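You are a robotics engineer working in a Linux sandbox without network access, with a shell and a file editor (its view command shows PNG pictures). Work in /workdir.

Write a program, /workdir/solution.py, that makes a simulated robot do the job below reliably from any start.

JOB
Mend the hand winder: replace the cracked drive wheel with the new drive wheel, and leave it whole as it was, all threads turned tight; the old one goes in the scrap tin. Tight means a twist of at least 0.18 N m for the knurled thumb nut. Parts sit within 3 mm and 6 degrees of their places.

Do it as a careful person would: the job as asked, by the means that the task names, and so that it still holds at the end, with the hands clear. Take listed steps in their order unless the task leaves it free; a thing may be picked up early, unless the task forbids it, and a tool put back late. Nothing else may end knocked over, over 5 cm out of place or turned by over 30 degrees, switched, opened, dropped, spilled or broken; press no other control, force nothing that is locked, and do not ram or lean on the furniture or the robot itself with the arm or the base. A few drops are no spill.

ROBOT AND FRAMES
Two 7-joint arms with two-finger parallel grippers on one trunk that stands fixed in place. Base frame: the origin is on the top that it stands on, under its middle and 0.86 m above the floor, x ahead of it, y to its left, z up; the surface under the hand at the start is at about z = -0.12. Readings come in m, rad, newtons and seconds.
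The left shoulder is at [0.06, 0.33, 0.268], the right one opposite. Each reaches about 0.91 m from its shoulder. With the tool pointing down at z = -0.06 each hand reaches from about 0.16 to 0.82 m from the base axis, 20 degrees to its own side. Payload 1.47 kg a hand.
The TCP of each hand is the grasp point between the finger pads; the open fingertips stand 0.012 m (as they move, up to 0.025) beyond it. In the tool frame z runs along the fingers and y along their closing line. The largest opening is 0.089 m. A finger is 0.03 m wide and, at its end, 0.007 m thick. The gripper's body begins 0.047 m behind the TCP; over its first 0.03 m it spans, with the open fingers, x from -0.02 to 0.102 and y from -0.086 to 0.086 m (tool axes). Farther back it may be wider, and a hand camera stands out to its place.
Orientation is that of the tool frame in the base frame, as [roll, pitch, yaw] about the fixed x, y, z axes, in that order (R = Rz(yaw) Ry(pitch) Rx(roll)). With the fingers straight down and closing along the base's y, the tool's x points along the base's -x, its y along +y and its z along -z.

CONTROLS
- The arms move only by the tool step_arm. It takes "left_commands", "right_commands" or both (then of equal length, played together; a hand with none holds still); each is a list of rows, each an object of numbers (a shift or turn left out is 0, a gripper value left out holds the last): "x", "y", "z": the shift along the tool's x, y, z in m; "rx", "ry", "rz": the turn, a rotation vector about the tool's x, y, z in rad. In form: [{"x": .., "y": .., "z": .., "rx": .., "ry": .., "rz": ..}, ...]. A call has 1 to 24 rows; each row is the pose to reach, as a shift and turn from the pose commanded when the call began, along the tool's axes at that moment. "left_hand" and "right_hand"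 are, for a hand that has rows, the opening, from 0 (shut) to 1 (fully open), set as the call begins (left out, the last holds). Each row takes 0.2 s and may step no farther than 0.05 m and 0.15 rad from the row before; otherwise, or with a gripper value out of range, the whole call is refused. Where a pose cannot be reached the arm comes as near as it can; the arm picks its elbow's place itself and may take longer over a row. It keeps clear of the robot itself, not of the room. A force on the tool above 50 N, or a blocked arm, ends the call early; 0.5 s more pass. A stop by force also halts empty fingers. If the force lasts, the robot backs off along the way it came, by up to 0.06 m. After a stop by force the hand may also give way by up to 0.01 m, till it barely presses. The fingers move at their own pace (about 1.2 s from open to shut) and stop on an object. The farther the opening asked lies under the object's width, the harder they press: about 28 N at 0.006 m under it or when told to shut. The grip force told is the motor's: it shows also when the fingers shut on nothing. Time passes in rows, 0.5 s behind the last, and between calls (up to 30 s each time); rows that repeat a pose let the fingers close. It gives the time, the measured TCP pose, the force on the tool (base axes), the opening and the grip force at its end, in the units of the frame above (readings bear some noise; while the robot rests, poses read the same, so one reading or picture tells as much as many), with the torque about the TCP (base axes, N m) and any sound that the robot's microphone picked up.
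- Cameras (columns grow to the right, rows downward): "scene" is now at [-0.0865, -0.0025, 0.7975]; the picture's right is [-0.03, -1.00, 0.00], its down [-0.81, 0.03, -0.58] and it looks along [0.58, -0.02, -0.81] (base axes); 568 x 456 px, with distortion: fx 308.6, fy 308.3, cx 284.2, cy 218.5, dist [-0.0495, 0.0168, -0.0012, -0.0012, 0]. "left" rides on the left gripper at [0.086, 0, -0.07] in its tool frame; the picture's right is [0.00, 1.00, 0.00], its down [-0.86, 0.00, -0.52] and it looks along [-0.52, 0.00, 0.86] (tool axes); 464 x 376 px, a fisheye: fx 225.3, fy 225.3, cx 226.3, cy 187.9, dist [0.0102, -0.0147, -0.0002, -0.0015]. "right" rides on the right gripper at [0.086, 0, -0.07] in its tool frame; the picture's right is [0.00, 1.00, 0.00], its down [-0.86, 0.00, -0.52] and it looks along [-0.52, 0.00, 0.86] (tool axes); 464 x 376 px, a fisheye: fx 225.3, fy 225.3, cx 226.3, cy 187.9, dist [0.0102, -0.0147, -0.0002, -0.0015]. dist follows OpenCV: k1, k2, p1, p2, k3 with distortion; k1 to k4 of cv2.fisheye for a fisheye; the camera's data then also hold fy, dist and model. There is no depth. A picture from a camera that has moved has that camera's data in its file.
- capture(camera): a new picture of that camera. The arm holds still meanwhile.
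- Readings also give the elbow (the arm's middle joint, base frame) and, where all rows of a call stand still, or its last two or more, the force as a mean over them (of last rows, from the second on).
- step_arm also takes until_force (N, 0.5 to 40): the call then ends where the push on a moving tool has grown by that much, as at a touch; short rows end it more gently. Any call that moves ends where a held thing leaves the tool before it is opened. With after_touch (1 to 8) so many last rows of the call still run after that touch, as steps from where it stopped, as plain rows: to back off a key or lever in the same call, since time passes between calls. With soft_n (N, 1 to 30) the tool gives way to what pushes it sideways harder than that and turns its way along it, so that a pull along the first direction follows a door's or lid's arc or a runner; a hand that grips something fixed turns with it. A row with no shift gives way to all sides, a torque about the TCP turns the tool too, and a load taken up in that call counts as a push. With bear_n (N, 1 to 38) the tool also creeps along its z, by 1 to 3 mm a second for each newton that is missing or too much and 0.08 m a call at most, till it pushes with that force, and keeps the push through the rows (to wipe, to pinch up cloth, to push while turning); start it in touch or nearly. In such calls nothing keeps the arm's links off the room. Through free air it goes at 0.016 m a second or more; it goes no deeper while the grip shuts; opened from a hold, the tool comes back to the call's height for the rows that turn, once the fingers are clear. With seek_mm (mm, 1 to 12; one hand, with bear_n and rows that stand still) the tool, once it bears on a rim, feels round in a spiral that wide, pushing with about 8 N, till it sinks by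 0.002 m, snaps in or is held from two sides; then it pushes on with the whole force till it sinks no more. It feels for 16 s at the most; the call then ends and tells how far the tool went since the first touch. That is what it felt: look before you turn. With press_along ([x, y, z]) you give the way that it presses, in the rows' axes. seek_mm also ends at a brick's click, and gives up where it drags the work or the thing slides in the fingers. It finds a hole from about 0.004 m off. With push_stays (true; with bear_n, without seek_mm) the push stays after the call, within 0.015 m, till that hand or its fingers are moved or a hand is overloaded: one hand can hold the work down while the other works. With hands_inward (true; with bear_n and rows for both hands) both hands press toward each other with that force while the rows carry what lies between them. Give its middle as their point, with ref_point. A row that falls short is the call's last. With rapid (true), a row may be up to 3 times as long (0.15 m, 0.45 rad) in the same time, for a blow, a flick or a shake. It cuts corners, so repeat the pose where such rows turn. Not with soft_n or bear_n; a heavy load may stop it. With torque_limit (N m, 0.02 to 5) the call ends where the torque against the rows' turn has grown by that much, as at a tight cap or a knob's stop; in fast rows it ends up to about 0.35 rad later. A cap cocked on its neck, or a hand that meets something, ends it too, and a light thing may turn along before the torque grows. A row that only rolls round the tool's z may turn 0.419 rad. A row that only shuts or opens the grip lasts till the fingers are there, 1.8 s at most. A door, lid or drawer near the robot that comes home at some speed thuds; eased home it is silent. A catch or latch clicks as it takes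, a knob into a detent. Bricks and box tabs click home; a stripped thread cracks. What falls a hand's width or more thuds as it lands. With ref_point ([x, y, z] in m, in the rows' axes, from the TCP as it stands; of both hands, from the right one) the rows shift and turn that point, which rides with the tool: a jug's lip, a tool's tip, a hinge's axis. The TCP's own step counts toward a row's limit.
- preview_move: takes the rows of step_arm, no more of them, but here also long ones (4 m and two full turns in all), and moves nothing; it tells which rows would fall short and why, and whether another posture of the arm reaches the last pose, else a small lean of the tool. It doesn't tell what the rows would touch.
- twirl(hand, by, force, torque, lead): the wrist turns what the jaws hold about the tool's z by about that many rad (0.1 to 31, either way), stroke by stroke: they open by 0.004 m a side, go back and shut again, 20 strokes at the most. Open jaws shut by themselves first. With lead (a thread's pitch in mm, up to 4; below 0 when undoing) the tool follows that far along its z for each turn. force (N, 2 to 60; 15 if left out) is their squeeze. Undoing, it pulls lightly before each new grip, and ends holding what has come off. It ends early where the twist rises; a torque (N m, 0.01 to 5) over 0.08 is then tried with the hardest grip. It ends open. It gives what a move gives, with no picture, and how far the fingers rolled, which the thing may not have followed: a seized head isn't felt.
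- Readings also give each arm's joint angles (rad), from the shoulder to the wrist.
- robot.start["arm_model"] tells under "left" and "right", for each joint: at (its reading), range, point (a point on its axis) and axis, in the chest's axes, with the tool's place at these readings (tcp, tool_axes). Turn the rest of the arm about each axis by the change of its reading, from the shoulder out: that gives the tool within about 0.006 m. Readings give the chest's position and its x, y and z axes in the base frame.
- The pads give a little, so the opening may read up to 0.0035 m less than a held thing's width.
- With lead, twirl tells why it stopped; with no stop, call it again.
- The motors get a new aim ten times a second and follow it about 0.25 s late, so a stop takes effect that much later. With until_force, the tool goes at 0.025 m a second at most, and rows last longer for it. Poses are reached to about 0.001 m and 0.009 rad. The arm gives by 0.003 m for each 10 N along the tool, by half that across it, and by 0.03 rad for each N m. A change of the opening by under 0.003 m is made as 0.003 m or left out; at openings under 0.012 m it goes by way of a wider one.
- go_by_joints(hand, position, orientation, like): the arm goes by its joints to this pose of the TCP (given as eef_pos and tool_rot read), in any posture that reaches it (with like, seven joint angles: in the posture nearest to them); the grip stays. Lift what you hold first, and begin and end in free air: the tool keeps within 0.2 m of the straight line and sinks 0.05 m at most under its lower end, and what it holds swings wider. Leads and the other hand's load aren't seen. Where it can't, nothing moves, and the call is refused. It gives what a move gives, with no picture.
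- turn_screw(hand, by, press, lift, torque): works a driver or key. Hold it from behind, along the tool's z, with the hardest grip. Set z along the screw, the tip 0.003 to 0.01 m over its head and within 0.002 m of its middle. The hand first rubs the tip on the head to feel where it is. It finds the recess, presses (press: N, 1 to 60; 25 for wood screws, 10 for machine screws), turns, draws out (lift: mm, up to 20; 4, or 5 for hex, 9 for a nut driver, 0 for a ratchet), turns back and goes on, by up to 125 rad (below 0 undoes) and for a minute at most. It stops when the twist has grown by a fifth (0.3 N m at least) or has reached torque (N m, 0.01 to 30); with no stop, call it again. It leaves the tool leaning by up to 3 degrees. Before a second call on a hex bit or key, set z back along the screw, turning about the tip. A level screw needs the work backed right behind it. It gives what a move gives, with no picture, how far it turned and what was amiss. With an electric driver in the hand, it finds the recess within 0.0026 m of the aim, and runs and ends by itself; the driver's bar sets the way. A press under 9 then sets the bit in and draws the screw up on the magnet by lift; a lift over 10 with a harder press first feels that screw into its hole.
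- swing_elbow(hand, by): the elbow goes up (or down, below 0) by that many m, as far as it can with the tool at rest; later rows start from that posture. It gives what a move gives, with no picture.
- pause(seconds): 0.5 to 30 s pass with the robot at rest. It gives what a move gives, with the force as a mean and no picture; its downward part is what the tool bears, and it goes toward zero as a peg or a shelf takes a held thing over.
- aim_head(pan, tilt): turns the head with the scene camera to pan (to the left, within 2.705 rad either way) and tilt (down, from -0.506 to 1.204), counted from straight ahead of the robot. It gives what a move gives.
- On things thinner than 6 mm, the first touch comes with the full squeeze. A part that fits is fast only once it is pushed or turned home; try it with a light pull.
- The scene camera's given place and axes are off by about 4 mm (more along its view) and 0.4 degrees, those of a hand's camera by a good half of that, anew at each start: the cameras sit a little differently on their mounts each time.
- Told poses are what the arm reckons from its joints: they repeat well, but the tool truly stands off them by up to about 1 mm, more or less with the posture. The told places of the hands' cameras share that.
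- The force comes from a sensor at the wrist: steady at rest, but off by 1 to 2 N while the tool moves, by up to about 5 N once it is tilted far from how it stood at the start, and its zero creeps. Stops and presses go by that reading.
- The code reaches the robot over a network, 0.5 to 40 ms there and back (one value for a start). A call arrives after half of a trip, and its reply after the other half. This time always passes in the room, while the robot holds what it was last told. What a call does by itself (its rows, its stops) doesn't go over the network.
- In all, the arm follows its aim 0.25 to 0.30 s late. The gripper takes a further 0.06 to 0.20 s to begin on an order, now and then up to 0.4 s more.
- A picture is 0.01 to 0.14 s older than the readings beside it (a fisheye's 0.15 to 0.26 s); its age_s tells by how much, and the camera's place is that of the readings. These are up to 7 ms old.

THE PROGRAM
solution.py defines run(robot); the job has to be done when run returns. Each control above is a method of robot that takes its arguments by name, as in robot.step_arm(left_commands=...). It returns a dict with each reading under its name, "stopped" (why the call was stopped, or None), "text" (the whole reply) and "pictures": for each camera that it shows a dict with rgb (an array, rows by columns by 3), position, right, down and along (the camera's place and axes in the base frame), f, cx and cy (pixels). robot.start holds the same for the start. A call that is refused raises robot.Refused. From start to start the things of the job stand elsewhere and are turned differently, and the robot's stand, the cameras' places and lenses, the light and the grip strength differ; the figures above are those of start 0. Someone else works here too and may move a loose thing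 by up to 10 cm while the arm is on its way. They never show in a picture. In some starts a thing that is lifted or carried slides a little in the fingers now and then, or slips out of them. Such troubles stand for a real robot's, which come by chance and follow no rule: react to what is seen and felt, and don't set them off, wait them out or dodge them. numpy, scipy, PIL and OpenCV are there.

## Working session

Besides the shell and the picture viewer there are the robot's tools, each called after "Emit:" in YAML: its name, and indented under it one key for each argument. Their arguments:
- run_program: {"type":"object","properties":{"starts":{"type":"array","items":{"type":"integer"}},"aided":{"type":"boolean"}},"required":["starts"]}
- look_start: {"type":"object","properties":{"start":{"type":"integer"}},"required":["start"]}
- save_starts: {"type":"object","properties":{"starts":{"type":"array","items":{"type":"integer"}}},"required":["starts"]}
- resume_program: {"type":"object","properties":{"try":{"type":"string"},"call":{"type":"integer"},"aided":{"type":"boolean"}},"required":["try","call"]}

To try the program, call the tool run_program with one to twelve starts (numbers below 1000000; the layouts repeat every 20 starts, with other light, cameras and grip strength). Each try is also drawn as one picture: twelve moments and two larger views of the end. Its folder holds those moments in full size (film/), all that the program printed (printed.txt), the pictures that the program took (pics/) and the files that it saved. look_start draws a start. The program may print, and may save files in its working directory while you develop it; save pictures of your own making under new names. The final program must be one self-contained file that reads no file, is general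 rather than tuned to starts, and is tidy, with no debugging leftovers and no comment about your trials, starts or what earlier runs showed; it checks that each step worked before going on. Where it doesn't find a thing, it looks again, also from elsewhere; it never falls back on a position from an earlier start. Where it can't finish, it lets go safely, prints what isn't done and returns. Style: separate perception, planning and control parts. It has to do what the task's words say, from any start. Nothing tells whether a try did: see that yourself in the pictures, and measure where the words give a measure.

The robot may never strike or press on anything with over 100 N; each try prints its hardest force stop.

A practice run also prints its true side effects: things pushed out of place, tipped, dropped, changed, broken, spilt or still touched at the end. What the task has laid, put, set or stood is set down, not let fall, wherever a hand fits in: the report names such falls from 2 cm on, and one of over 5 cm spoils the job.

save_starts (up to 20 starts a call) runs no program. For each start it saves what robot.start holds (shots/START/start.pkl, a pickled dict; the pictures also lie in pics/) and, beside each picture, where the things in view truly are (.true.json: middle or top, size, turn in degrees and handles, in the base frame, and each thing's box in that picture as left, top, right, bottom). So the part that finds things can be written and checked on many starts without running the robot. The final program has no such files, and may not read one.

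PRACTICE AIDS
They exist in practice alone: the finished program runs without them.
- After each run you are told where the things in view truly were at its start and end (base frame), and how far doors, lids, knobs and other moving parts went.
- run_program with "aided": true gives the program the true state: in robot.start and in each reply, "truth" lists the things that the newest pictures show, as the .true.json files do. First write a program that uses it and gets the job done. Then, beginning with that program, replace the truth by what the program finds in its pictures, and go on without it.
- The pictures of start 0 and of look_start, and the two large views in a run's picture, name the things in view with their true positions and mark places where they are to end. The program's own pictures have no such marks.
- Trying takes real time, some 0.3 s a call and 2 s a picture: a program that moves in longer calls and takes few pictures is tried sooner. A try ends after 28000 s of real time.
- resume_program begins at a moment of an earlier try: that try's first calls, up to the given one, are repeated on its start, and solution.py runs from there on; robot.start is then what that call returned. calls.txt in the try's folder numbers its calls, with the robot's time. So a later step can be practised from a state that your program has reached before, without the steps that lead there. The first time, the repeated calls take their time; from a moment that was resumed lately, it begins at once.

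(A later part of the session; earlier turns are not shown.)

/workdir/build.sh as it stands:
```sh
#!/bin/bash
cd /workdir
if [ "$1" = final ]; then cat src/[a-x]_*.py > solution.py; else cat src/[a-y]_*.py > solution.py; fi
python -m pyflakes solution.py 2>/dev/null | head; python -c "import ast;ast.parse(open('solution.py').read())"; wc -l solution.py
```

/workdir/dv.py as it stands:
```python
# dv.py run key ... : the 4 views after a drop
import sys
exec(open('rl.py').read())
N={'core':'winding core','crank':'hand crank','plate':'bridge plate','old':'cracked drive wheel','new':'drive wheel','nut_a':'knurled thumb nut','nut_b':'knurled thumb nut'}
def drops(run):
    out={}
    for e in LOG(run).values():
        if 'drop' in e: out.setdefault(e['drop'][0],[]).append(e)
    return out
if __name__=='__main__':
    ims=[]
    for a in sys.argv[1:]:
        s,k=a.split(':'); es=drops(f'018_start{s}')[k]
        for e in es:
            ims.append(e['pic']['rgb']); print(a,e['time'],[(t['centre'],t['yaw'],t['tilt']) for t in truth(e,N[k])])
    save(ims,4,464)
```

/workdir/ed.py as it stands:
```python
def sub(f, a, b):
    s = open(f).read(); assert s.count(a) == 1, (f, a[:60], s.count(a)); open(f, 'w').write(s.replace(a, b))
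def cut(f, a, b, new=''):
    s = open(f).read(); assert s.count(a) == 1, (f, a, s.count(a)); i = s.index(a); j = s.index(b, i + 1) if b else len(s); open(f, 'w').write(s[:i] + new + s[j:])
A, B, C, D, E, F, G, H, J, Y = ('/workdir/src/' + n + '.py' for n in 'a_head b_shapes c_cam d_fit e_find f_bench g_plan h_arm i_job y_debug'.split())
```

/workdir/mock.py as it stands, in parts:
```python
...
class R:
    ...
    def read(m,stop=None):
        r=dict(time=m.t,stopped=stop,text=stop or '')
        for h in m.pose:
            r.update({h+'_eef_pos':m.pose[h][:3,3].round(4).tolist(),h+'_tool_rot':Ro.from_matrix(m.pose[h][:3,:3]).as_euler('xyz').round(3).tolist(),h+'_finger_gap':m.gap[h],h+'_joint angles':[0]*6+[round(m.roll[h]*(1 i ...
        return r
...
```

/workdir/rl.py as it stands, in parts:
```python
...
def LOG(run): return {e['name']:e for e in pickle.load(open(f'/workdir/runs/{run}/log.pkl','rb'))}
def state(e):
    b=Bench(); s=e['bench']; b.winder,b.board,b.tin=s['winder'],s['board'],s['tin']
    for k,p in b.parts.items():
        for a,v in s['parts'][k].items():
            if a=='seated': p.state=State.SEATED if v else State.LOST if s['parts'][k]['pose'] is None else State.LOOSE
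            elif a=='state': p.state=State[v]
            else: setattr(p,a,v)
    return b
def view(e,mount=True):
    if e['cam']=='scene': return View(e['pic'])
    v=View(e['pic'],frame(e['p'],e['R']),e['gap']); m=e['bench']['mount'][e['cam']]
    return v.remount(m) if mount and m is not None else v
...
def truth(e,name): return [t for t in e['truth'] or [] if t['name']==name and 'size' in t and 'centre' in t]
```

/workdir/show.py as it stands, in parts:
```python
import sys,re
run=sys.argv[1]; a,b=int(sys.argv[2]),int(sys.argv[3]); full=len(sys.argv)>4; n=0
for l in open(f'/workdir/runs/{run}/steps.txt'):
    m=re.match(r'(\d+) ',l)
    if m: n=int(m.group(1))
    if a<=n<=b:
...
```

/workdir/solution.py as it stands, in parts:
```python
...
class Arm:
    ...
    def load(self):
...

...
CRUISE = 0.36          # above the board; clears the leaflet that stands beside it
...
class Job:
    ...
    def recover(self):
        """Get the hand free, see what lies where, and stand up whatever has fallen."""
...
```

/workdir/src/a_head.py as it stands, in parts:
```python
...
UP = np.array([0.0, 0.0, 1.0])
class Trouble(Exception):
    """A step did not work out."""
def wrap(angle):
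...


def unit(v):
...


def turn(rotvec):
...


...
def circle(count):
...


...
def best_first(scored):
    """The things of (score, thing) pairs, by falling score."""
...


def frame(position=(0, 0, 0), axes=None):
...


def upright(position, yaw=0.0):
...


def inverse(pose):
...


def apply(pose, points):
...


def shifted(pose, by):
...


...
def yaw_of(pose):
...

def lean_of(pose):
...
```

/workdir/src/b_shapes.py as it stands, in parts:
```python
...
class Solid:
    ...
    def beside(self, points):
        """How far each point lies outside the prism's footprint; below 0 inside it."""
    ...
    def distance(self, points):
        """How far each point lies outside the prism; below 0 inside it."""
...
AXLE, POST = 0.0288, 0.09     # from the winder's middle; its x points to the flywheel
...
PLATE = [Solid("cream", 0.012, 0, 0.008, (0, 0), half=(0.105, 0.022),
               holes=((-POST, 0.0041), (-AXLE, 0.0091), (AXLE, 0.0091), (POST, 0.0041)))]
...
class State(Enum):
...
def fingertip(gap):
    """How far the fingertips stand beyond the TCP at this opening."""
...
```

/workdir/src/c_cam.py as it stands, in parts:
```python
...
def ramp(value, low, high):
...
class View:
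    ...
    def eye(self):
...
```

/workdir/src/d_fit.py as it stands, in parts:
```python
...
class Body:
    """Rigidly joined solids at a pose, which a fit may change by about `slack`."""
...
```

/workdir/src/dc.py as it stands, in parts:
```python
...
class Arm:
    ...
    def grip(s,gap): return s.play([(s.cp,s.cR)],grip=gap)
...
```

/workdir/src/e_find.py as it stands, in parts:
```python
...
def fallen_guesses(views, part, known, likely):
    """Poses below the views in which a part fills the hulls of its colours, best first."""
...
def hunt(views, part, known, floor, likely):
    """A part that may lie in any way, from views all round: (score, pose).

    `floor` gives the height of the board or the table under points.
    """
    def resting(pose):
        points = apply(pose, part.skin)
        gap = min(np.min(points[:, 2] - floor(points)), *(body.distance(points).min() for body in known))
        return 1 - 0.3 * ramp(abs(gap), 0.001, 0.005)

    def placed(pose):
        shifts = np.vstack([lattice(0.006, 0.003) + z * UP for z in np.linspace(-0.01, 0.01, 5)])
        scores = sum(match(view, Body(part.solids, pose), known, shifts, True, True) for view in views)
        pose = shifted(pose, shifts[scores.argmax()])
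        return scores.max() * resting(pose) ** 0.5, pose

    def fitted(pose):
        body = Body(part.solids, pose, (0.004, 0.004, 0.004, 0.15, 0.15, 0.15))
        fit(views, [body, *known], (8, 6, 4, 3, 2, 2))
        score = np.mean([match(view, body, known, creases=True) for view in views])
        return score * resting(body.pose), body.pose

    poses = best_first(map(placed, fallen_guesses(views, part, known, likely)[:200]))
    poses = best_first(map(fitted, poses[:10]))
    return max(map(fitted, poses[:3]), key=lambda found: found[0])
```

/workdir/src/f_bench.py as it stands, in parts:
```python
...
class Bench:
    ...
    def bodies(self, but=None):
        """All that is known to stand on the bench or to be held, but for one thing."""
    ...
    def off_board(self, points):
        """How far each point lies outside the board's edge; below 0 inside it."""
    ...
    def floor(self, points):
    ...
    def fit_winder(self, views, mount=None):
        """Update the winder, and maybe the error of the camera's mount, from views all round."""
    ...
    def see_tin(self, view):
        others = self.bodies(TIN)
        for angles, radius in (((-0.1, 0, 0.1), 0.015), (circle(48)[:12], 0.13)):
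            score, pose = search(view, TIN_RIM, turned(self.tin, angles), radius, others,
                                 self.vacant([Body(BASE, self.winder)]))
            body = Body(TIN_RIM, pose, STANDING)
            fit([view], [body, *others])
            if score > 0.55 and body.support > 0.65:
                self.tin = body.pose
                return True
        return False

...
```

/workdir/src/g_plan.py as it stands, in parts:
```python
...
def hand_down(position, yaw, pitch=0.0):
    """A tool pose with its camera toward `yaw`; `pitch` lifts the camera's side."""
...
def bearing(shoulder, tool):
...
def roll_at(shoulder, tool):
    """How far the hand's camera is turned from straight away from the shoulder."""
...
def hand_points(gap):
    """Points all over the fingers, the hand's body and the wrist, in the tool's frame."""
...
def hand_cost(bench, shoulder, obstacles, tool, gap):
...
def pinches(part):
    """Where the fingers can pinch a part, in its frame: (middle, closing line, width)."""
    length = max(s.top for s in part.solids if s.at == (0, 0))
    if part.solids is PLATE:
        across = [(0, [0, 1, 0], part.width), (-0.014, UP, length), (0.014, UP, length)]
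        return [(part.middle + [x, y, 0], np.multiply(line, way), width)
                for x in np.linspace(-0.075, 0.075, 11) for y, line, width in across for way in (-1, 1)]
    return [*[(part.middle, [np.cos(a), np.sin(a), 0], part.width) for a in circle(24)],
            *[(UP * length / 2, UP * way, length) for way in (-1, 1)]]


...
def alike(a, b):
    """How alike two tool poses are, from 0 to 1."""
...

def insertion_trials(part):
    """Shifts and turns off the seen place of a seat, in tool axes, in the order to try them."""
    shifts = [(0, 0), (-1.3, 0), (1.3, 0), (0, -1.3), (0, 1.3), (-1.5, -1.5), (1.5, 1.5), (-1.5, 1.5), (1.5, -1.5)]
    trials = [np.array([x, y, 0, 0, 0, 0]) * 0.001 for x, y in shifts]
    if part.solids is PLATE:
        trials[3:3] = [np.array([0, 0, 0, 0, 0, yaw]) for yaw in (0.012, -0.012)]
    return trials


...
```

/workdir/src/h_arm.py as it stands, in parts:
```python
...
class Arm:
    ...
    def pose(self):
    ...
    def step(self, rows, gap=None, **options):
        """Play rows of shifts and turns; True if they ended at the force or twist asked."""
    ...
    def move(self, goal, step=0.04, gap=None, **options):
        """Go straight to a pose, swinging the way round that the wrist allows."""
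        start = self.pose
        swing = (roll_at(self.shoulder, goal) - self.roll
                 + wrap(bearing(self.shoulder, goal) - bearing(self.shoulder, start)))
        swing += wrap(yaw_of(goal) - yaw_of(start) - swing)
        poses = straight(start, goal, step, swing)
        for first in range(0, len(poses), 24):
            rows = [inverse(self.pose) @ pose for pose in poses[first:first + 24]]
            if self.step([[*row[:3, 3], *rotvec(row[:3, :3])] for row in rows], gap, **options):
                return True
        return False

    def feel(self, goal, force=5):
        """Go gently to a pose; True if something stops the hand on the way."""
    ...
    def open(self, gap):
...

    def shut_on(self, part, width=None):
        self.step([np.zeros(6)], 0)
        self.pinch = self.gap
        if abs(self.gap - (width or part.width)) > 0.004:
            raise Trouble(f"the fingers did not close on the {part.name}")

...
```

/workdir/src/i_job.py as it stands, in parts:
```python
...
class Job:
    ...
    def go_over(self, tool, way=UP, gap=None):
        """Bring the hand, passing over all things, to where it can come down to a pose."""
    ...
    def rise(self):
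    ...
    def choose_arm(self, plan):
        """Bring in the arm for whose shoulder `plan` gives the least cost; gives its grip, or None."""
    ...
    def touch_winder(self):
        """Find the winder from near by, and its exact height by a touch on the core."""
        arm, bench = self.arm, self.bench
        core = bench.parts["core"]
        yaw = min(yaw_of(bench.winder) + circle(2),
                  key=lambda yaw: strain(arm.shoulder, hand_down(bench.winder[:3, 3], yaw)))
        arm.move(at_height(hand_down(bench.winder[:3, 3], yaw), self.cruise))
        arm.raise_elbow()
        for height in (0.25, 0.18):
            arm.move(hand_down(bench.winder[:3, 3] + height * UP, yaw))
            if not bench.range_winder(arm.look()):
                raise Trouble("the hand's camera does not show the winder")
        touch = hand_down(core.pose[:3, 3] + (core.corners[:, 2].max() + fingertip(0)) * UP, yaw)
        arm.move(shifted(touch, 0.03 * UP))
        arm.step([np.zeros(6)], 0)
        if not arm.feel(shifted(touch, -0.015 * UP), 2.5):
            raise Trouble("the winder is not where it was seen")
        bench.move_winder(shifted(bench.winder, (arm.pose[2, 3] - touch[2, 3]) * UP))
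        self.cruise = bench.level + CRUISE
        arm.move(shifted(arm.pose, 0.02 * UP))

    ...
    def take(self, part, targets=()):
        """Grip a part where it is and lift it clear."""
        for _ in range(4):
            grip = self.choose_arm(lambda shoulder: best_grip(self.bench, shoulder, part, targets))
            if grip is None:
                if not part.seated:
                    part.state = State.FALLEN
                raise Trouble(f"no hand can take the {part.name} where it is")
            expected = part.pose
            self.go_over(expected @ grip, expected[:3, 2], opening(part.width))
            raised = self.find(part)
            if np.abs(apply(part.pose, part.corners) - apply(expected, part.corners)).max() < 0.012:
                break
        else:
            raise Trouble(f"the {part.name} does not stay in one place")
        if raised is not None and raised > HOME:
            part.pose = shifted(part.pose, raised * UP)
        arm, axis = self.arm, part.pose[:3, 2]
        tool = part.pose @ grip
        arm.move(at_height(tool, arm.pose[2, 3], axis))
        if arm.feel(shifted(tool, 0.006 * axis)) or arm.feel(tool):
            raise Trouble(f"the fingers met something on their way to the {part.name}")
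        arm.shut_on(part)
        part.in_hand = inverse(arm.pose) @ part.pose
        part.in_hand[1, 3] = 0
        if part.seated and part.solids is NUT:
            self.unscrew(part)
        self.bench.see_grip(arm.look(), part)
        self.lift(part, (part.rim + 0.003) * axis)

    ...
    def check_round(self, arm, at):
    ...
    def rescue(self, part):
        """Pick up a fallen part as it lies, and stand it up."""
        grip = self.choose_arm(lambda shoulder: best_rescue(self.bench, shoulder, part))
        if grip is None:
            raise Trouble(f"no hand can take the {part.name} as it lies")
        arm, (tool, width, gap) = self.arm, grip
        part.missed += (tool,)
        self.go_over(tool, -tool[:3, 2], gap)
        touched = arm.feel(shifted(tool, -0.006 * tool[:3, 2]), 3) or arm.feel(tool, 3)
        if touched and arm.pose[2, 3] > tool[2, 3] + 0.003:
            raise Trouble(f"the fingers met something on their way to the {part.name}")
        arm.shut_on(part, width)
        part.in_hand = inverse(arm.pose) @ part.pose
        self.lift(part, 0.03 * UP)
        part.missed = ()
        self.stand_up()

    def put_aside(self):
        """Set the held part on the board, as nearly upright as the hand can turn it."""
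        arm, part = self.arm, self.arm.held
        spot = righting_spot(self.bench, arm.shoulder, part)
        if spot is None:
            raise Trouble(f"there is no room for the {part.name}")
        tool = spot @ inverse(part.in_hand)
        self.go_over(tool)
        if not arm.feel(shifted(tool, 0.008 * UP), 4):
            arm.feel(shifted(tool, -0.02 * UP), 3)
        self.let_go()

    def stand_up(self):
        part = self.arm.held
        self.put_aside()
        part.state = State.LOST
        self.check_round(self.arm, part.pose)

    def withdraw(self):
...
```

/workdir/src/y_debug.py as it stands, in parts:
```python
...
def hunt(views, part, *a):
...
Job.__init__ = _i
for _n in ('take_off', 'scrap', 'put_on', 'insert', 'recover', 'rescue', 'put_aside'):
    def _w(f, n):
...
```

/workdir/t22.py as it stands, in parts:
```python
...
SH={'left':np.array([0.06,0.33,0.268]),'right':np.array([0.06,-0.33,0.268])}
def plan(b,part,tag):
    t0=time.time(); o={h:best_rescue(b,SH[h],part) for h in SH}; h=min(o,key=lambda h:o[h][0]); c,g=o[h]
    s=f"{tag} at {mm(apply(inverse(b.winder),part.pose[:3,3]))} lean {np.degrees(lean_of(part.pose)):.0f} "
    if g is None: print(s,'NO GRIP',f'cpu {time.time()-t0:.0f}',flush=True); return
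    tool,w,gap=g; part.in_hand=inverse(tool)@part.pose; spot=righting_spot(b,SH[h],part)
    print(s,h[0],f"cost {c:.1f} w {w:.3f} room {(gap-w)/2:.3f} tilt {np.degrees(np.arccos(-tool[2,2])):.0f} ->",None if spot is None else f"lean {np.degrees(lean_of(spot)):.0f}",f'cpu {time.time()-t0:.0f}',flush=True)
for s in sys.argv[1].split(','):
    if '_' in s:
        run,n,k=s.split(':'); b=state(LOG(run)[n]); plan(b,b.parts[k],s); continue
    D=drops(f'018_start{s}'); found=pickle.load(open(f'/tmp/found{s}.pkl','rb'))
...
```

View /workdir/v/a.png

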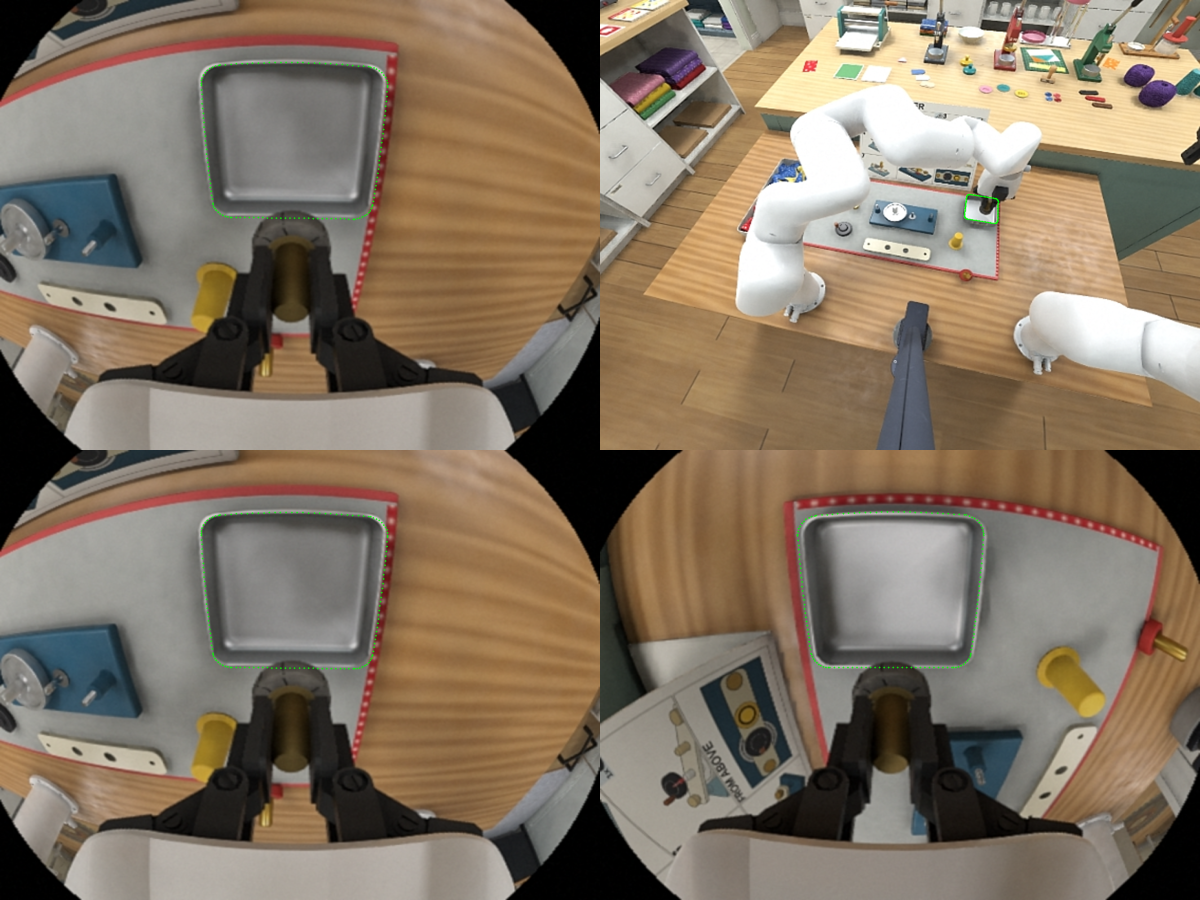

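```bash
cd /workdir && cat > /tmp/e5.py <<'EOF'
from ed import *
sub(F, "if score > 0.55 and body.support > 0.65:", "if score + body.support > 1.25:")
sub(H, '''        swing = (roll_at(self.shoulder, goal) - self.roll
                 + wrap(bearing(self.shoulder, goal) - bearing(self.shoulder, start)))
        swing += wrap(yaw_of(goal) - yaw_of(start) - swing)
''', '''        sweep = wrap(bearing(self.shoulder, goal) - bearing(self.shoulder, start))
        swing = wrap(self.roll + yaw_of(goal) - yaw_of(start) - sweep) - self.roll + sweep
''')
cut(E, "    def resting(pose):", "    def placed(pose):", '''    def resting(pose):
        """1 for a pose in which the part is borne up, less for one in which it would fall."""
        points = apply(pose, part.skin)
        gaps = np.min([points[:, 2] - floor(points), *(body.distance(points) for body in known)], axis=0)
        feet = points[gaps < max(gaps.min(), 0) + 0.003] - apply(pose, part.middle)
        overhang = max(np.min(feet[:, :2] @ [np.cos(a), np.sin(a)]) for a in circle(24))
        return 1 - 0.3 * ramp(abs(gaps.min()), 0.001, 0.005) - 0.1 * ramp(overhang, 0.002, 0.006)

    def levelled(pose):
        middle = apply(pose, part.middle)
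        return upright([*middle[:2], floor(middle)], yaw_of(pose))

''')
sub(E, '''    poses = best_first(map(placed, fallen_guesses(views, part, known, likely)[:200]))
    poses = best_first(map(fitted, poses[:10]))
    return max(map(fitted, poses[:3]), key=lambda found: found[0])
''', '''    guesses = fallen_guesses(views, part, known, likely)[:200]
    guesses += [] if part.pose is None else [levelled(part.pose)]
    poses = best_first(map(fitted, best_first(map(placed, guesses))[:10]))[:3]
    poses.append(placed(levelled(poses[0]))[1])
    if part.solids is PLATE:    # its two large holes may have been taken for each other
        poses += [placed(pose @ frame((x, 0, 0)))[1] for pose in poses[::3] for x in (-2 * AXLE, 2 * AXLE)]
    return max(map(fitted, poses), key=lambda found: found[0])
''')
sub(G, "def insertion_trials(", '''def best_drag(bench, shoulder, part):
    """How to slide a part that is too hemmed in for a grip: (cost, (tool pose on its top, shift))."""
    obstacles, points = bench.bodies(part), apply(part.pose, part.skin)

    def hindrance(shift):
        swept = points + np.linspace(0.25, 1, 4)[:, None, None] * shift
        bump = max(0, *(-body.distance(swept).min() for body in obstacles))
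        room = min(body.beside(swept[-1]).min() for body in obstacles)
        beyond = max(0, bench.off_board(swept[-1]).max() + 0.01)
        return 300 * bump + 3 * ramp(room, 0.025, -0.02) + 100 * beyond + 10 * np.linalg.norm(shift)

    shift = min((length * np.array([np.cos(a), np.sin(a), 0]) for a in circle(16) for length in (0.03, 0.05, 0.07)),
                key=hindrance)
    options = []
    for ahead, yaw in product((0, 0.008), circle(12)):
        place = apply(part.pose, part.middle) + ahead * unit(shift)
        top = points[np.linalg.norm((points - place)[:, :2], axis=1) < 0.012, 2].max()
        tool = hand_down([*place[:2], top + fingertip(0)], yaw)
        cost = sum(hand_cost(bench, shoulder, obstacles, pose, 0) for pose in (tool, shifted(tool, shift)))
        options.append((cost + 4 * sum(alike(tool, pose) for pose in part.missed), tool))
    cost, tool = min(options, key=lambda option: option[0])
    return cost, (tool, shift) if np.isfinite(cost) else None


def insertion_trials(''')
sub(J, '''        if grip is None:
            raise Trouble(f"no hand can take the {part.name} as it lies")
''', '''        if grip is None:
            self.drag(part)
            return
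''')
sub(J, "arm.feel(shifted(tool, -0.006 * tool[:3, 2]), 3) or arm.feel(tool, 3)", "arm.feel(shifted(tool, -0.006 * tool[:3, 2])) or arm.feel(tool)")
sub(J, '''    def put_aside(self):''', '''    def drag(self, part):
        """Press on a part with shut fingers and slide it to where there is room for a grip."""
        plan = self.choose_arm(lambda shoulder: best_drag(self.bench, shoulder, part))
        if plan is None:
            raise Trouble(f"no hand can get at the {part.name} as it lies")
        arm, (tool, shift) = self.arm, plan
        part.missed += (tool,)
        self.go_over(tool)
        arm.shut()
        if arm.feel(shifted(tool, -0.012 * UP)):
            arm.move(shifted(arm.pose, shift), 0.004, bear_n=8)
        self.rise()
        self.look_again(part)

    def look_again(self, part):
        part.state = State.LOST
        self.check_round(self.arm, part.pose)

    def put_aside(self):''')
sub(J, '''        self.put_aside()
        part.state = State.LOST
        self.check_round(self.arm, part.pose)
''', '''        self.put_aside()
        self.look_again(part)
''')
s = open(J).read().replace("arm.step([np.zeros(6)], 0)", "arm.shut()"); open(J, 'w').write(s)
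sub(H, '''    def shut_on(self, part, width=None):
        self.step([np.zeros(6)], 0)
''', '''    def shut(self):
        self.step([np.zeros(6)], 0)

    def shut_on(self, part, width=None):
        self.shut()
''')
sub(J, "arm.feel(shifted(tool, 0.008 * UP), 4)", "arm.feel(shifted(tool, 0.008 * UP))")
sub(Y, "'rescue', 'put_aside')", "'rescue', 'put_aside', 'drag')")
EOF
PYTHONPATH=. python /tmp/e5.py; ./build.sh; cat > t25.py <<'EOF'
# replay every logged hunt (4 views before a see_round) and compare with truth
import sys,os
exec(open('rl.py').read())
N={'core':('winding core',.031),'crank':('hand crank',.019),'plate':('bridge plate',.004),'old':('cracked drive wheel',.026),'new':('drive wheel',.026),'nut_a':('knurled thumb nut',.008),'nut_b':('knurled thumb nut',.008)}
keys=sys.argv[2].split(',')
for d in sorted(sum((glob.glob('runs/'+g) for g in sys.argv[1].split(',')),[])):
    run=os.path.basename(d); es=[e for e in LOG(run).values() if 'check_round' in e['where'] or 'drop' in e]
    for i in range(0,len(es)-3,4):
        g=es[i:i+4]; b=state(g[0]); views=[view(e) for e in g]
        for k in keys:
            part=b.parts[k]
            if ('drop' in g[0] and g[0]['drop'][0]==k) or ('drop' not in g[0] and part.state is State.LOST):
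                t0=time.time(); b.fit_winder(views); sc,pose=hunt(views,part,b.bodies(part),b.floor,b.near_board)
                ts=[t for e in g for t in truth(e,N[k][0])]; c=apply(pose,[0,0,N[k][1]])
                t=min(ts,key=lambda t:np.linalg.norm(c-t['centre'])) if ts else dict(centre=c*0,tilt=None)
                print(run[:3],run[9:],g[0]['name'],k,f"{sc:.2f} e{np.linalg.norm(c-t['centre'])*1e3:.1f} {np.degrees(lean_of(pose)):.0f}/{t['tilt']} {time.time()-t0:.0f}s",end=' | ',flush=True)
EOF
export OMP_NUM_THREADS=1 OPENBLAS_NUM_THREADS=1; python t25.py '02[01]_*' plate > /tmp/o1 2>&1 & python t25.py '018_*' plate > /tmp/o2 2>&1; wait; cat /tmp/o1 /tmp/o2
```

```text
1964 solution.py
020 19 297 plate 0.95 e1.4 1/180 17s | 020 19 327 plate 0.92 e1.6 1/180 17s | 020 9 457 plate 0.94 e0.9 3/0 16s | 020 9 490 plate 0.85 e1.5 65/65 16s | 021 21 276 plate 0.92 e1.1 28/27 16s | 021 25 413 plate 0.91 e1.3 2/0 17s | 021 29 432 plate 0.62 e0.6 30/29 16s | 021 33 397 plate 0.87 e1.1 1/0 17s | 021 34 623 plate 0.88 e1.5 22/21 16s | 018 1 248 plate 0.90 e1.4 20/20 17s | 018 12 242 plate 0.60 e0.9 36/35 16s | 018 18 240 plate 0.89 e0.6 0/0 16s | 018 2 244 plate 0.86 e1.0 33/32 16s | 018 4 241 plate 0.75 e1.3 1/0 16s | 018 5 240 plate 0.83 e0.9 5/5 17s | 018 6 240 plate 0.82 e1.3 1/0 17s | 018 8 247 plate 0.86 e0.9 16/15 16s | 
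```

```bash
cd /workdir && cat > exp14.py <<'EOF'

# practice only: carry on from a logged moment
def _run(robot):
    here = [robot.start['left_eef_pos'], robot.start['right_eef_pos'], robot.start['time']]
    run, e = min(((r, e) for r in RUNS for e in _pk.load(open(f'/workdir/runs/{r}/log.pkl', 'rb')) if e['cam'] != 'scene' and e['time'] <= here[2] + 0.01),
                 key=lambda x: here[2] - x[1]['time'] + 100 * np.linalg.norm(x[1]['p'] - robot.start[x[1]['cam'] + '_eef_pos']))
    print(run, e['name'])
    first = _pk.load(open(f"/workdir/shots/{int(run.split('start')[1]) % 20}/start.pkl", 'rb'))
    robot.start = {**first, **robot.start, 'pictures': first['pictures']}
    _S['last'] = robot.start
    job = Job(robot); b = job.bench; s = e['bench']
    b.winder, b.board, b.tin = s['winder'], s['board'], s['tin']
    for k, p in b.parts.items():
        for a, v in s['parts'][k].items(): setattr(p, a, State[v] if a == 'state' else v)
    for arm in job.arms: arm.mount = s['mount'][arm.side]
    job.arm = [a for a in job.arms if a.side == e['cam']][0]; job.cruise = b.level + CRUISE
    for _ in range(3):
        try:
            job.recover(); break
        except Trouble as t: print(t)
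    print({k: p.state.name for k, p in b.parts.items()})
RUNS = ['021_start%d' % s for s in (33, 21, 29, 34, 22)]
EOF
cat src/[a-y]_*.py exp14.py > solution.py; sed -n '405,408p' runs/021_start33/calls.txt | cut -c1-100
```

```text
405 682.7 s step_arm
406 682.8 s capture
407 684.6 s step_arm
408 708.2 s capture
```

Emit:
resume_program:
  try: "021_start21"
  call: 286
  aided: true

```text
start 21: the program ran to its end; ended at 1747 s after 606 calls; force stops 0; side effects: none; picture: runs/022_start21/film.png
truly, at the start (base frame, m): large flywheel middle [0.568, -0.129, -0.07], turned 90.0 degrees; drive wheel middle [0.645, 0.18, -0.086], turned 126.0 degrees; bridge plate middle [0.568, -0.1, -0.068], turned 90.0 degrees; winding core middle [0.568, -0.072, -0.031], turned 90.0 degrees; knurled thumb nut middle [0.568, -0.19, -0.056], turned 90.0 degrees; knurled thumb nut middle [0.568, -0.01, -0.056], turned 90.0 degrees; hand crank middle [0.568, -0.129, -0.043], turned 90.0 degrees; cracked drive wheel middle [0.568, -0.072, -0.068], turned 90.0 degrees; scrap tin top [0.493, 0.15, -0.108], turned 90.0 degrees; scrap tin middle [0.493, 0.15, -0.098], turned 90.0 degrees; hand winder leaflet middle [0.308, -0.1, 0.013], turned 90.0 degrees; winder base middle [0.568, -0.1, -0.083], turned 90.0 degrees; mending board middle [0.578, -0.1, -0.116], turned 90.0 degrees; blue napkin middle [0.486, -0.525, -0.1], its own corners [[0.562, -0.591, -0.116], [0.571, -0.444, -0.114], [0.407, -0.441, -0.116], [0.404, -0.609, -0.098]], 41% lying open; napkin tray middle [0.573, -0.525, -0.1], turned 90.0 degrees; red napkin middle [0.663, -0.522, -0.098], its own corners [[0.742, -0.609, -0.116], [0.723, -0.441, -0.099], [0.577, -0.445, -0.114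], [0.582, -0.602, -0.116]], 40% lying open
truly, at the end (base frame, m): large flywheel middle [0.568, -0.13, -0.07], turned 89.0 degrees; drive wheel middle [0.645, 0.18, -0.086], turned 126.0 degrees; bridge plate middle [0.633, -0.13, -0.099], turned 90.0 degrees; winding core middle [0.559, -0.282, -0.081], turned 59.0 degrees; knurled thumb nut middle [0.637, -0.342, -0.104], turned -54.0 degrees; knurled thumb nut middle [0.458, -0.242, -0.104], turned -40.0 degrees; hand crank middle [0.507, -0.322, -0.093], turned 88.0 degrees; cracked drive wheel middle [0.569, -0.072, -0.068], turned 90.0 degrees; scrap tin top [0.493, 0.15, -0.108], turned 90.0 degrees; winder base middle [0.569, -0.1, -0.083], turned 90.0 degrees; mending board middle [0.578, -0.1, -0.116], turned 90.0 degrees; hand winder leaflet middle [0.308, -0.1, 0.013], turned 90.0 degrees; scrap tin middle [0.493, 0.15, -0.098], turned 90.0 degrees; red napkin middle [0.663, -0.522, -0.098], its own corners [[0.742, -0.609, -0.116], [0.723, -0.441, -0.099], [0.577, -0.445, -0.114], [0.582, -0.602, -0.116]], 40% lying open; napkin tray middle [0.573, -0.525, -0.1], turned 90.0 degrees; blue napkin middle [0.486, -0.525, -0.1], its own corners [[0.562, -0.591, -0.116], [0.571, -0.444, -0.114], [0.407, -0.441, -0.116], [0.404, -0.609, -0.098]], 41% lying open
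021_start21 288
the fallen parts cannot be stood up
the fallen parts cannot be stood up
the fallen parts cannot be stood up
{'core': 'LOOSE', 'crank': 'LOOSE', 'nut_a': 'LOOSE', 'nut_b': 'LOOSE', 'plate': 'FALLEN', 'old': 'SEATED', 'new': 'LOOSE'}
[606] end
```

```bash
cd /workdir; grep -E "bear_n|FOUND|## drag" runs/022_start21/steps.txt | head -3 | cut -c1-120; n=$(grep -m1 bear_n runs/022_start21/steps.txt | cut -d' ' -f1); python show.py 022_start21 $((n-3)) $((n+1)) | cut -c1-220; grep -E "FOUND" runs/022_start21/steps.txt | cut -c1-70 | head -8; grep bear_n runs/022_start21/steps.txt | head -4 | sed 's/.*->//' | cut -c1-330
```

```text
## drag bridge plate
22 526.9 step_arm r 13 [-0.0, 0.05, 0.0002, 0.0, 0.0, 0.0] {'bear_n': 8} -> [0.6871, -0.1287, -0.0877] [3.141, 0.0, 1.57
## @40 FOUND bridge plate FALLEN [28.8, 59.5, 10.8] err [0.5, -0.8, -0.8] yaw -91.3/89.0 tilt 28/27
19 516.8 r 1 [-.0048,.0209,-.0002,.0006,-.004,.0172] -> [.638,-.1301,-.0062] [-3.14,-.004,1.571] q7 -1.044 F [.1,0,-.3] T [.01,.02,.01] gap .0884
20 518.8 r 1 [0,0,0,0,0,.0] {g: .0} -> [.6379,-.1299,-.0054] [-3.14,.004,1.571] q7 -1.038 F [-.2,-.1,-.2] T [.02,-.03,.01] gap .0
21 523.7 r 21 [.0005,0,.0736,-.0016,.004,.0002] {uf: 5} -> [.6393,-.1299,-.0711] [3.137,0,1.571] q7 -1.019 F [1.0,.1,.3] T [.03,-.04,.02] gap .0 row 21: TOUCH; ,as far along as the tool got
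22 526.9 r 13 [0,.05,.0002,0,0,.0] {'bear_n': 8} -> [.6871,-.1287,-.0877] [3.141,0,1.573] q7 -1.087 F [-6.3,-.4,6.8] T [.01,.13,.0] gap .0
23 528.3 r 3 [0,0,-.0823,0,0,-.0] -> [.6884,-.1304,-.0078] [3.136,0,1.571] q7 -1.094 F [.1,.1,.0] T [-.01,.01,-.01] gap .0
## @40 FOUND bridge plate FALLEN [28.8, 59.5, 10.8] err [0.5, -0.8, -0
## @60 FOUND bridge plate FALLEN [28.8, 59.9, 10.7] err [1.0, -0.8, -0
## @84 FOUND bridge plate FALLEN [28.9, 60.3, 10.5] err [0.4, -0.9, -0
## @108 FOUND bridge plate FALLEN [29.0, 60.6, 10.4] err [0.7, -0.9, -
## @132 FOUND bridge plate FALLEN [29.0, 60.8, 10.2] err [0.8, -1.0, -
## @156 FOUND bridge plate FALLEN [29.1, 61.2, 10.0] err [0.3, -1.1, -
## @180 FOUND bridge plate FALLEN [29.1, 61.5, 9.8] err [0.7, -0.0, -0
## @202 FOUND bridge plate FALLEN [29.1, 61.7, 9.7] err [0.9, -0.1, -0
 [0.6871, -0.1287, -0.0877] [3.141, 0.0, 1.573] q7 -1.087 el [0.3441, -0.2801, 0.3431] F [-6.3, -0.4, 6.8] T [0.01, 0.13, 0.0] gap 0.0 
 [0.6877, -0.1286, -0.0878] [3.138, 0.003, -0.002] q7 0.328 el [0.3343, -0.2448, 0.3469] F [-8.1, -0.5, 8.8] T [0.03, 0.0, -0.01] gap 0.0 
 [0.6882, -0.1285, -0.0877] [-3.14, 0.0, -1.565] q7 1.717 el [0.3221, -0.209, 0.3419] F [-6.4, 0.0, 6.9] T [0.03, 0.1, 0.0] gap 0.0 
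 [0.6881, -0.1285, -0.0878] [-3.138, -0.002, 2.621] q7 -2.049 el [0.349, -0.2991, 0.333] F [-8.5, -1.0, 9.4] T [-0.06, 0.05, -0.04] gap 0.0 
```

```bash
cd /workdir && cat > /tmp/e6.py <<'EOF'
from ed import *
cut(G, "def best_drag(", "def insertion_trials(", '''def best_push(bench, shoulder, part):
    """How to push a part that is too hemmed in for a grip: (cost, (tool pose behind it, shift))."""
    obstacles, itself = bench.bodies(part), Body(part.solids, part.pose)
    points, middle = apply(part.pose, part.skin), apply(part.pose, part.middle)

    def hindrance(shift):
        swept = points + np.linspace(0.25, 1, 4)[:, None, None] * shift
        bump = max(0, *(-body.distance(swept).min() for body in obstacles))
        room = np.min([body.beside(swept[-1]) for body in obstacles], axis=0)
        beyond = max(0, bench.off_board(swept[-1]).max() + 0.01)
        return 500 * bump + 20 * np.mean(ramp(room, 0.05, 0)) + 200 * beyond

    options = []
    for angle in yaw_of(part.pose) + circle(16):
        way, across, _ = turn(angle * UP).T
        lane = points[np.abs((points - middle) @ across) < 0.015]
        along = (lane - middle) @ way
        height = lane[along < along.min() + 0.004, 2].min() + 0.002 + fingertip(0)
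        cost, length = min((hindrance(length * way), length) for length in (0.03, 0.06, 0.09))
        for lead, side in product((0.016, 0.024), (-1, 1)):
            tool = hand_down([*(middle + (along.min() - lead) * way)[:2], height], angle + side * np.pi / 2)
            shift = (lead - 0.008 + length) * way
            if itself.distance(apply(tool, hand_points(0))).min() > 0.003:
                effort = max(hand_cost(bench, shoulder, obstacles, shifted(tool, t * shift), 0) for t in (0, 0.5, 1))
                options.append((cost + effort + 4 * sum(alike(tool, pose) for pose in part.missed), (tool, shift)))
    return min([(np.inf, None), *options], key=lambda option: option[0])


''')
sub(G, '''        across = [(0, [0, 1, 0], part.width), (-0.014, UP, length), (0.014, UP, length)]
        return [(part.middle + [x, y, 0], np.multiply(line, way), width)
                for x in np.linspace(-0.075, 0.075, 11) for y, line, width in across for way in (-1, 1)]
''', '''        along, across, _ = np.eye(3)
        up = part.pose[2, :3]
        level = unit(np.cross(up, along))
        ways = [(0, across, part.width), (-0.014 * across, UP, length), (0.014 * across, UP, length),
                (-abs(up[1]) * part.width / 2 * up, level, np.abs(level) @ [0, part.width, length])]
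        return [(part.middle + x * along + off, side * line, width)
                for x in np.linspace(-0.075, 0.075, 11) for off, line, width in ways for side in (-1, 1)]
''')
cut(J, "    def drag(self", "    def look_again(", '''    def push(self, part):
        """Push a part with shut fingers to where there is room for a grip."""
        plan = self.choose_arm(lambda shoulder: best_push(self.bench, shoulder, part))
        if plan is None:
            raise Trouble(f"no hand can get at the {part.name} as it lies")
        arm, (tool, shift) = self.arm, plan
        part.missed += (tool,)
        self.go_over(tool)
        arm.shut()
        if not (arm.feel(shifted(tool, 0.006 * UP)) or arm.feel(tool)):
            arm.feel(shifted(tool, shift), 4)
            arm.feel(shifted(arm.pose, -0.008 * unit(shift)))
        self.rise()
        self.look_again(part)

''')
sub(J, "self.drag(part)", "self.push(part)")
sub(Y, "'put_aside', 'drag')", "'put_aside', 'push')")
sub('/workdir/t22.py', "    if g is None: print(s,'NO GRIP',f'cpu {time.time()-t0:.0f}',flush=True); return\n", """    if g is None:
        o={h:best_push(b,SH[h],part) for h in SH}; h=min(o,key=lambda h:o[h][0]); c,g=o[h]
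        print(s,'NO GRIP; push',h,round(c,1),g and (mm(apply(inverse(b.winder),g[0][:3,3])),mm(g[1]@b.winder[:3,:3])),f'cpu {time.time()-t0:.0f}',flush=True)
        if g and 'after' not in tag: part.pose=shifted(part.pose,g[1]-0.008*unit(g[1])); plan(b,part,'   after')
        return
""")
sub('/workdir/exp14.py', "for _ in range(3):", "for _ in range(1):")
EOF
PYTHONPATH=. python /tmp/e6.py; ./build.sh; export OMP_NUM_THREADS=1 OPENBLAS_NUM_THREADS=1; python t22.py 021_start21:396:plate,021_start33:517:plate > /tmp/o1 2>&1 & python t22.py 021_start29:584:plate,021_start34:749:plate > /tmp/o2 2>&1; wait; cat /tmp/o1 /tmp/o2
```

```text
1973 solution.py
021_start21:396:plate at [28.5, 58.7, 11.3] lean 28  NO GRIP; push right 20.1 ([-73.9, 106.6, 30.7], [42.0, -18.8, 0.0]) cpu 11
   after at [63.2, 43.2, 11.3] lean 28  r cost 3.9 w 0.043 room 0.008 tilt 0 -> lean 14 cpu 9
021_start33:517:plate at [-12.6, -73.9, -0.5] lean 1  NO GRIP; push right 10.5 ([108.4, -73.7, 25.8], [-68.0, -0.2, 0.0]) cpu 23
   after at [-72.6, -74.1, -0.5] lean 1  l cost 2.5 w 0.044 room 0.008 tilt 0 -> lean 1 cpu 14
021_start29:584:plate at [-69.8, 56.6, 12.6] lean 30  l cost 2.4 w 0.042 room 0.008 tilt 0 -> lean 15 cpu 8
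021_start34:749:plate at [144.9, 22.4, 9.3] lean 22  r cost 3.4 w 0.044 room 0.008 tilt 0 -> lean 8 cpu 8
```

```bash
cd /workdir && ls && wc -l src/*.py && cat build.sh && cat t22.py && cat exp14.py && cat exp13.py
```

```text
ba.py
build.sh
dev.py
dv.py
ed.py
ev.py
exp1.py
exp10.py
exp11.py
exp12.py
exp13.py
exp14.py
exp2.py
exp3.py
exp4.py
exp5.py
exp6.py
exp7.py
exp8.py
exp9.py
explib.py
geo0.py
lm.py
mock.py
mont.py
pics
pv.py
r19.sh
rl.py
rs.py
runs
sh2.py
shots
show.py
solution.py
src
src_bak1
src_bak2
src_bak3
start0
summ.py
summ.txt
t1.py
t10.py
t11.py
t12.py
t13.py
t14.py
t15.py
t16.py
t17.py
t18.py
t19.py
t2.py
t20.py
t21.py
t22.py
t23.py
t24.py
t25.py
t3.py
t4.py
t5.py
t6.py
t7.py
t8.py
t9.py
v
    96 src/a_head.py
   234 src/b_shapes.py
   116 src/c_cam.py
   120 src/d_fit.py
   126 src/dc.py
   165 src/e_find.py
   243 src/f_bench.py
   314 src/g_plan.py
   110 src/h_arm.py
   481 src/i_job.py
    94 src/y_debug.py
  2099 total
#!/bin/bash
cd /workdir
if [ "$1" = final ]; then cat src/[a-x]_*.py > solution.py; else cat src/[a-y]_*.py > solution.py; fi
python -m pyflakes solution.py 2>/dev/null | head; python -c "import ast;ast.parse(open('solution.py').read())"; wc -l solution.py
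# rescue planner on logged drops
import sys
__name__='x'
exec(open('dv.py').read())
SH={'left':np.array([0.06,0.33,0.268]),'right':np.array([0.06,-0.33,0.268])}
def plan(b,part,tag):
    t0=time.time(); o={h:best_rescue(b,SH[h],part) for h in SH}; h=min(o,key=lambda h:o[h][0]); c,g=o[h]
    s=f"{tag} at {mm(apply(inverse(b.winder),part.pose[:3,3]))} lean {np.degrees(lean_of(part.pose)):.0f} "
    if g is None:
        o={h:best_push(b,SH[h],part) for h in SH}; h=min(o,key=lambda h:o[h][0]); c,g=o[h]
        print(s,'NO GRIP; push',h,round(c,1),g and (mm(apply(inverse(b.winder),g[0][:3,3])),mm(g[1]@b.winder[:3,:3])),f'cpu {time.time()-t0:.0f}',flush=True)
        if g and 'after' not in tag: part.pose=shifted(part.pose,g[1]-0.008*unit(g[1])); plan(b,part,'   after')
        return
    tool,w,gap=g; part.in_hand=inverse(tool)@part.pose; spot=righting_spot(b,SH[h],part)
    print(s,h[0],f"cost {c:.1f} w {w:.3f} room {(gap-w)/2:.3f} tilt {np.degrees(np.arccos(-tool[2,2])):.0f} ->",None if spot is None else f"lean {np.degrees(lean_of(spot)):.0f}",f'cpu {time.time()-t0:.0f}',flush=True)
for s in sys.argv[1].split(','):
    if '_' in s:
        run,n,k=s.split(':'); b=state(LOG(run)[n]); plan(b,b.parts[k],s); continue
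    D=drops(f'018_start{s}'); found=pickle.load(open(f'/tmp/found{s}.pkl','rb'))
    for k,es in D.items():
        b=state(es[0]); part=b.parts[k]
        for q in D:
            if q==k: break
            if q in found: b.parts[q].pose=found[q]; b.parts[q].state=State.LOOSE
        b.note_found(part,found[k])
        if part.state is State.FALLEN: plan(b,part,f'{s} {k}')

# practice only: carry on from a logged moment
def _run(robot):
    here = [robot.start['left_eef_pos'], robot.start['right_eef_pos'], robot.start['time']]
    run, e = min(((r, e) for r in RUNS for e in _pk.load(open(f'/workdir/runs/{r}/log.pkl', 'rb')) if e['cam'] != 'scene' and e['time'] <= here[2] + 0.01),
                 key=lambda x: here[2] - x[1]['time'] + 100 * np.linalg.norm(x[1]['p'] - robot.start[x[1]['cam'] + '_eef_pos']))
    print(run, e['name'])
    first = _pk.load(open(f"/workdir/shots/{int(run.split('start')[1]) % 20}/start.pkl", 'rb'))
    robot.start = {**first, **robot.start, 'pictures': first['pictures']}
    _S['last'] = robot.start
    job = Job(robot); b = job.bench; s = e['bench']
    b.winder, b.board, b.tin = s['winder'], s['board'], s['tin']
    for k, p in b.parts.items():
        for a, v in s['parts'][k].items(): setattr(p, a, State[v] if a == 'state' else v)
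    for arm in job.arms: arm.mount = s['mount'][arm.side]
    job.arm = [a for a in job.arms if a.side == e['cam']][0]; job.cruise = b.level + CRUISE
    for _ in range(1):
        try:
            job.recover(); break
        except Trouble as t: print(t)
    print({k: p.state.name for k, p in b.parts.items()})
RUNS = ['021_start%d' % s for s in (33, 21, 29, 34, 22)]

# practice only: open the fingers in mid-carry, to exercise the recovery
_step = Arm.step
_D = {}
def _inj(s, rows, gap=None, **o):
    part = s.held; j = _S['job']
    if 'rng' not in _D:
        _D['rng'] = rng = np.random.default_rng(int(abs(j.robot.start['right_eef_pos'][0]) * 1e4) + SEED)
        _D['todo'] = [(k, rng.random() < 0.5 or k == 'new') for k in map(str, rng.choice(KEYS, COUNT, replace=False))]
        _D['todo'] = [(k, on and k != 'old') for k, on in _D['todo']]
        _p('PLAN', _D['todo'])
    where = [x.name for x in _tb.extract_stack()]
    if part and not o and gap is None and len(rows) >= 2 and 'recover' not in where and np.linalg.norm(s.pose[:2, :3] @ rows[-1][:3]) > 0.04:
        key = [(k, 'put_on' in where) for k, p in j.bench.parts.items() if p is part][0]
        if key in _D['todo']:
            _D['todo'].remove(key)
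            _step(s, rows[:_D['rng'].integers(1, len(rows) + 1)])
            _p('DROP', key, _mm(apply(inverse(j.bench.winder), part.pose[:3, 3])))
            s.held = None; _step(s, [np.zeros(6)], part.width + 0.025); s.held = part
            return _step(s, [np.zeros(6)], 0)
    return _step(s, rows, gap, **o)
Arm.step = _inj
SEED, COUNT, KEYS = 1, 4, ['core', 'crank', 'nut_a', 'nut_b', 'plate', 'old', 'new']
```

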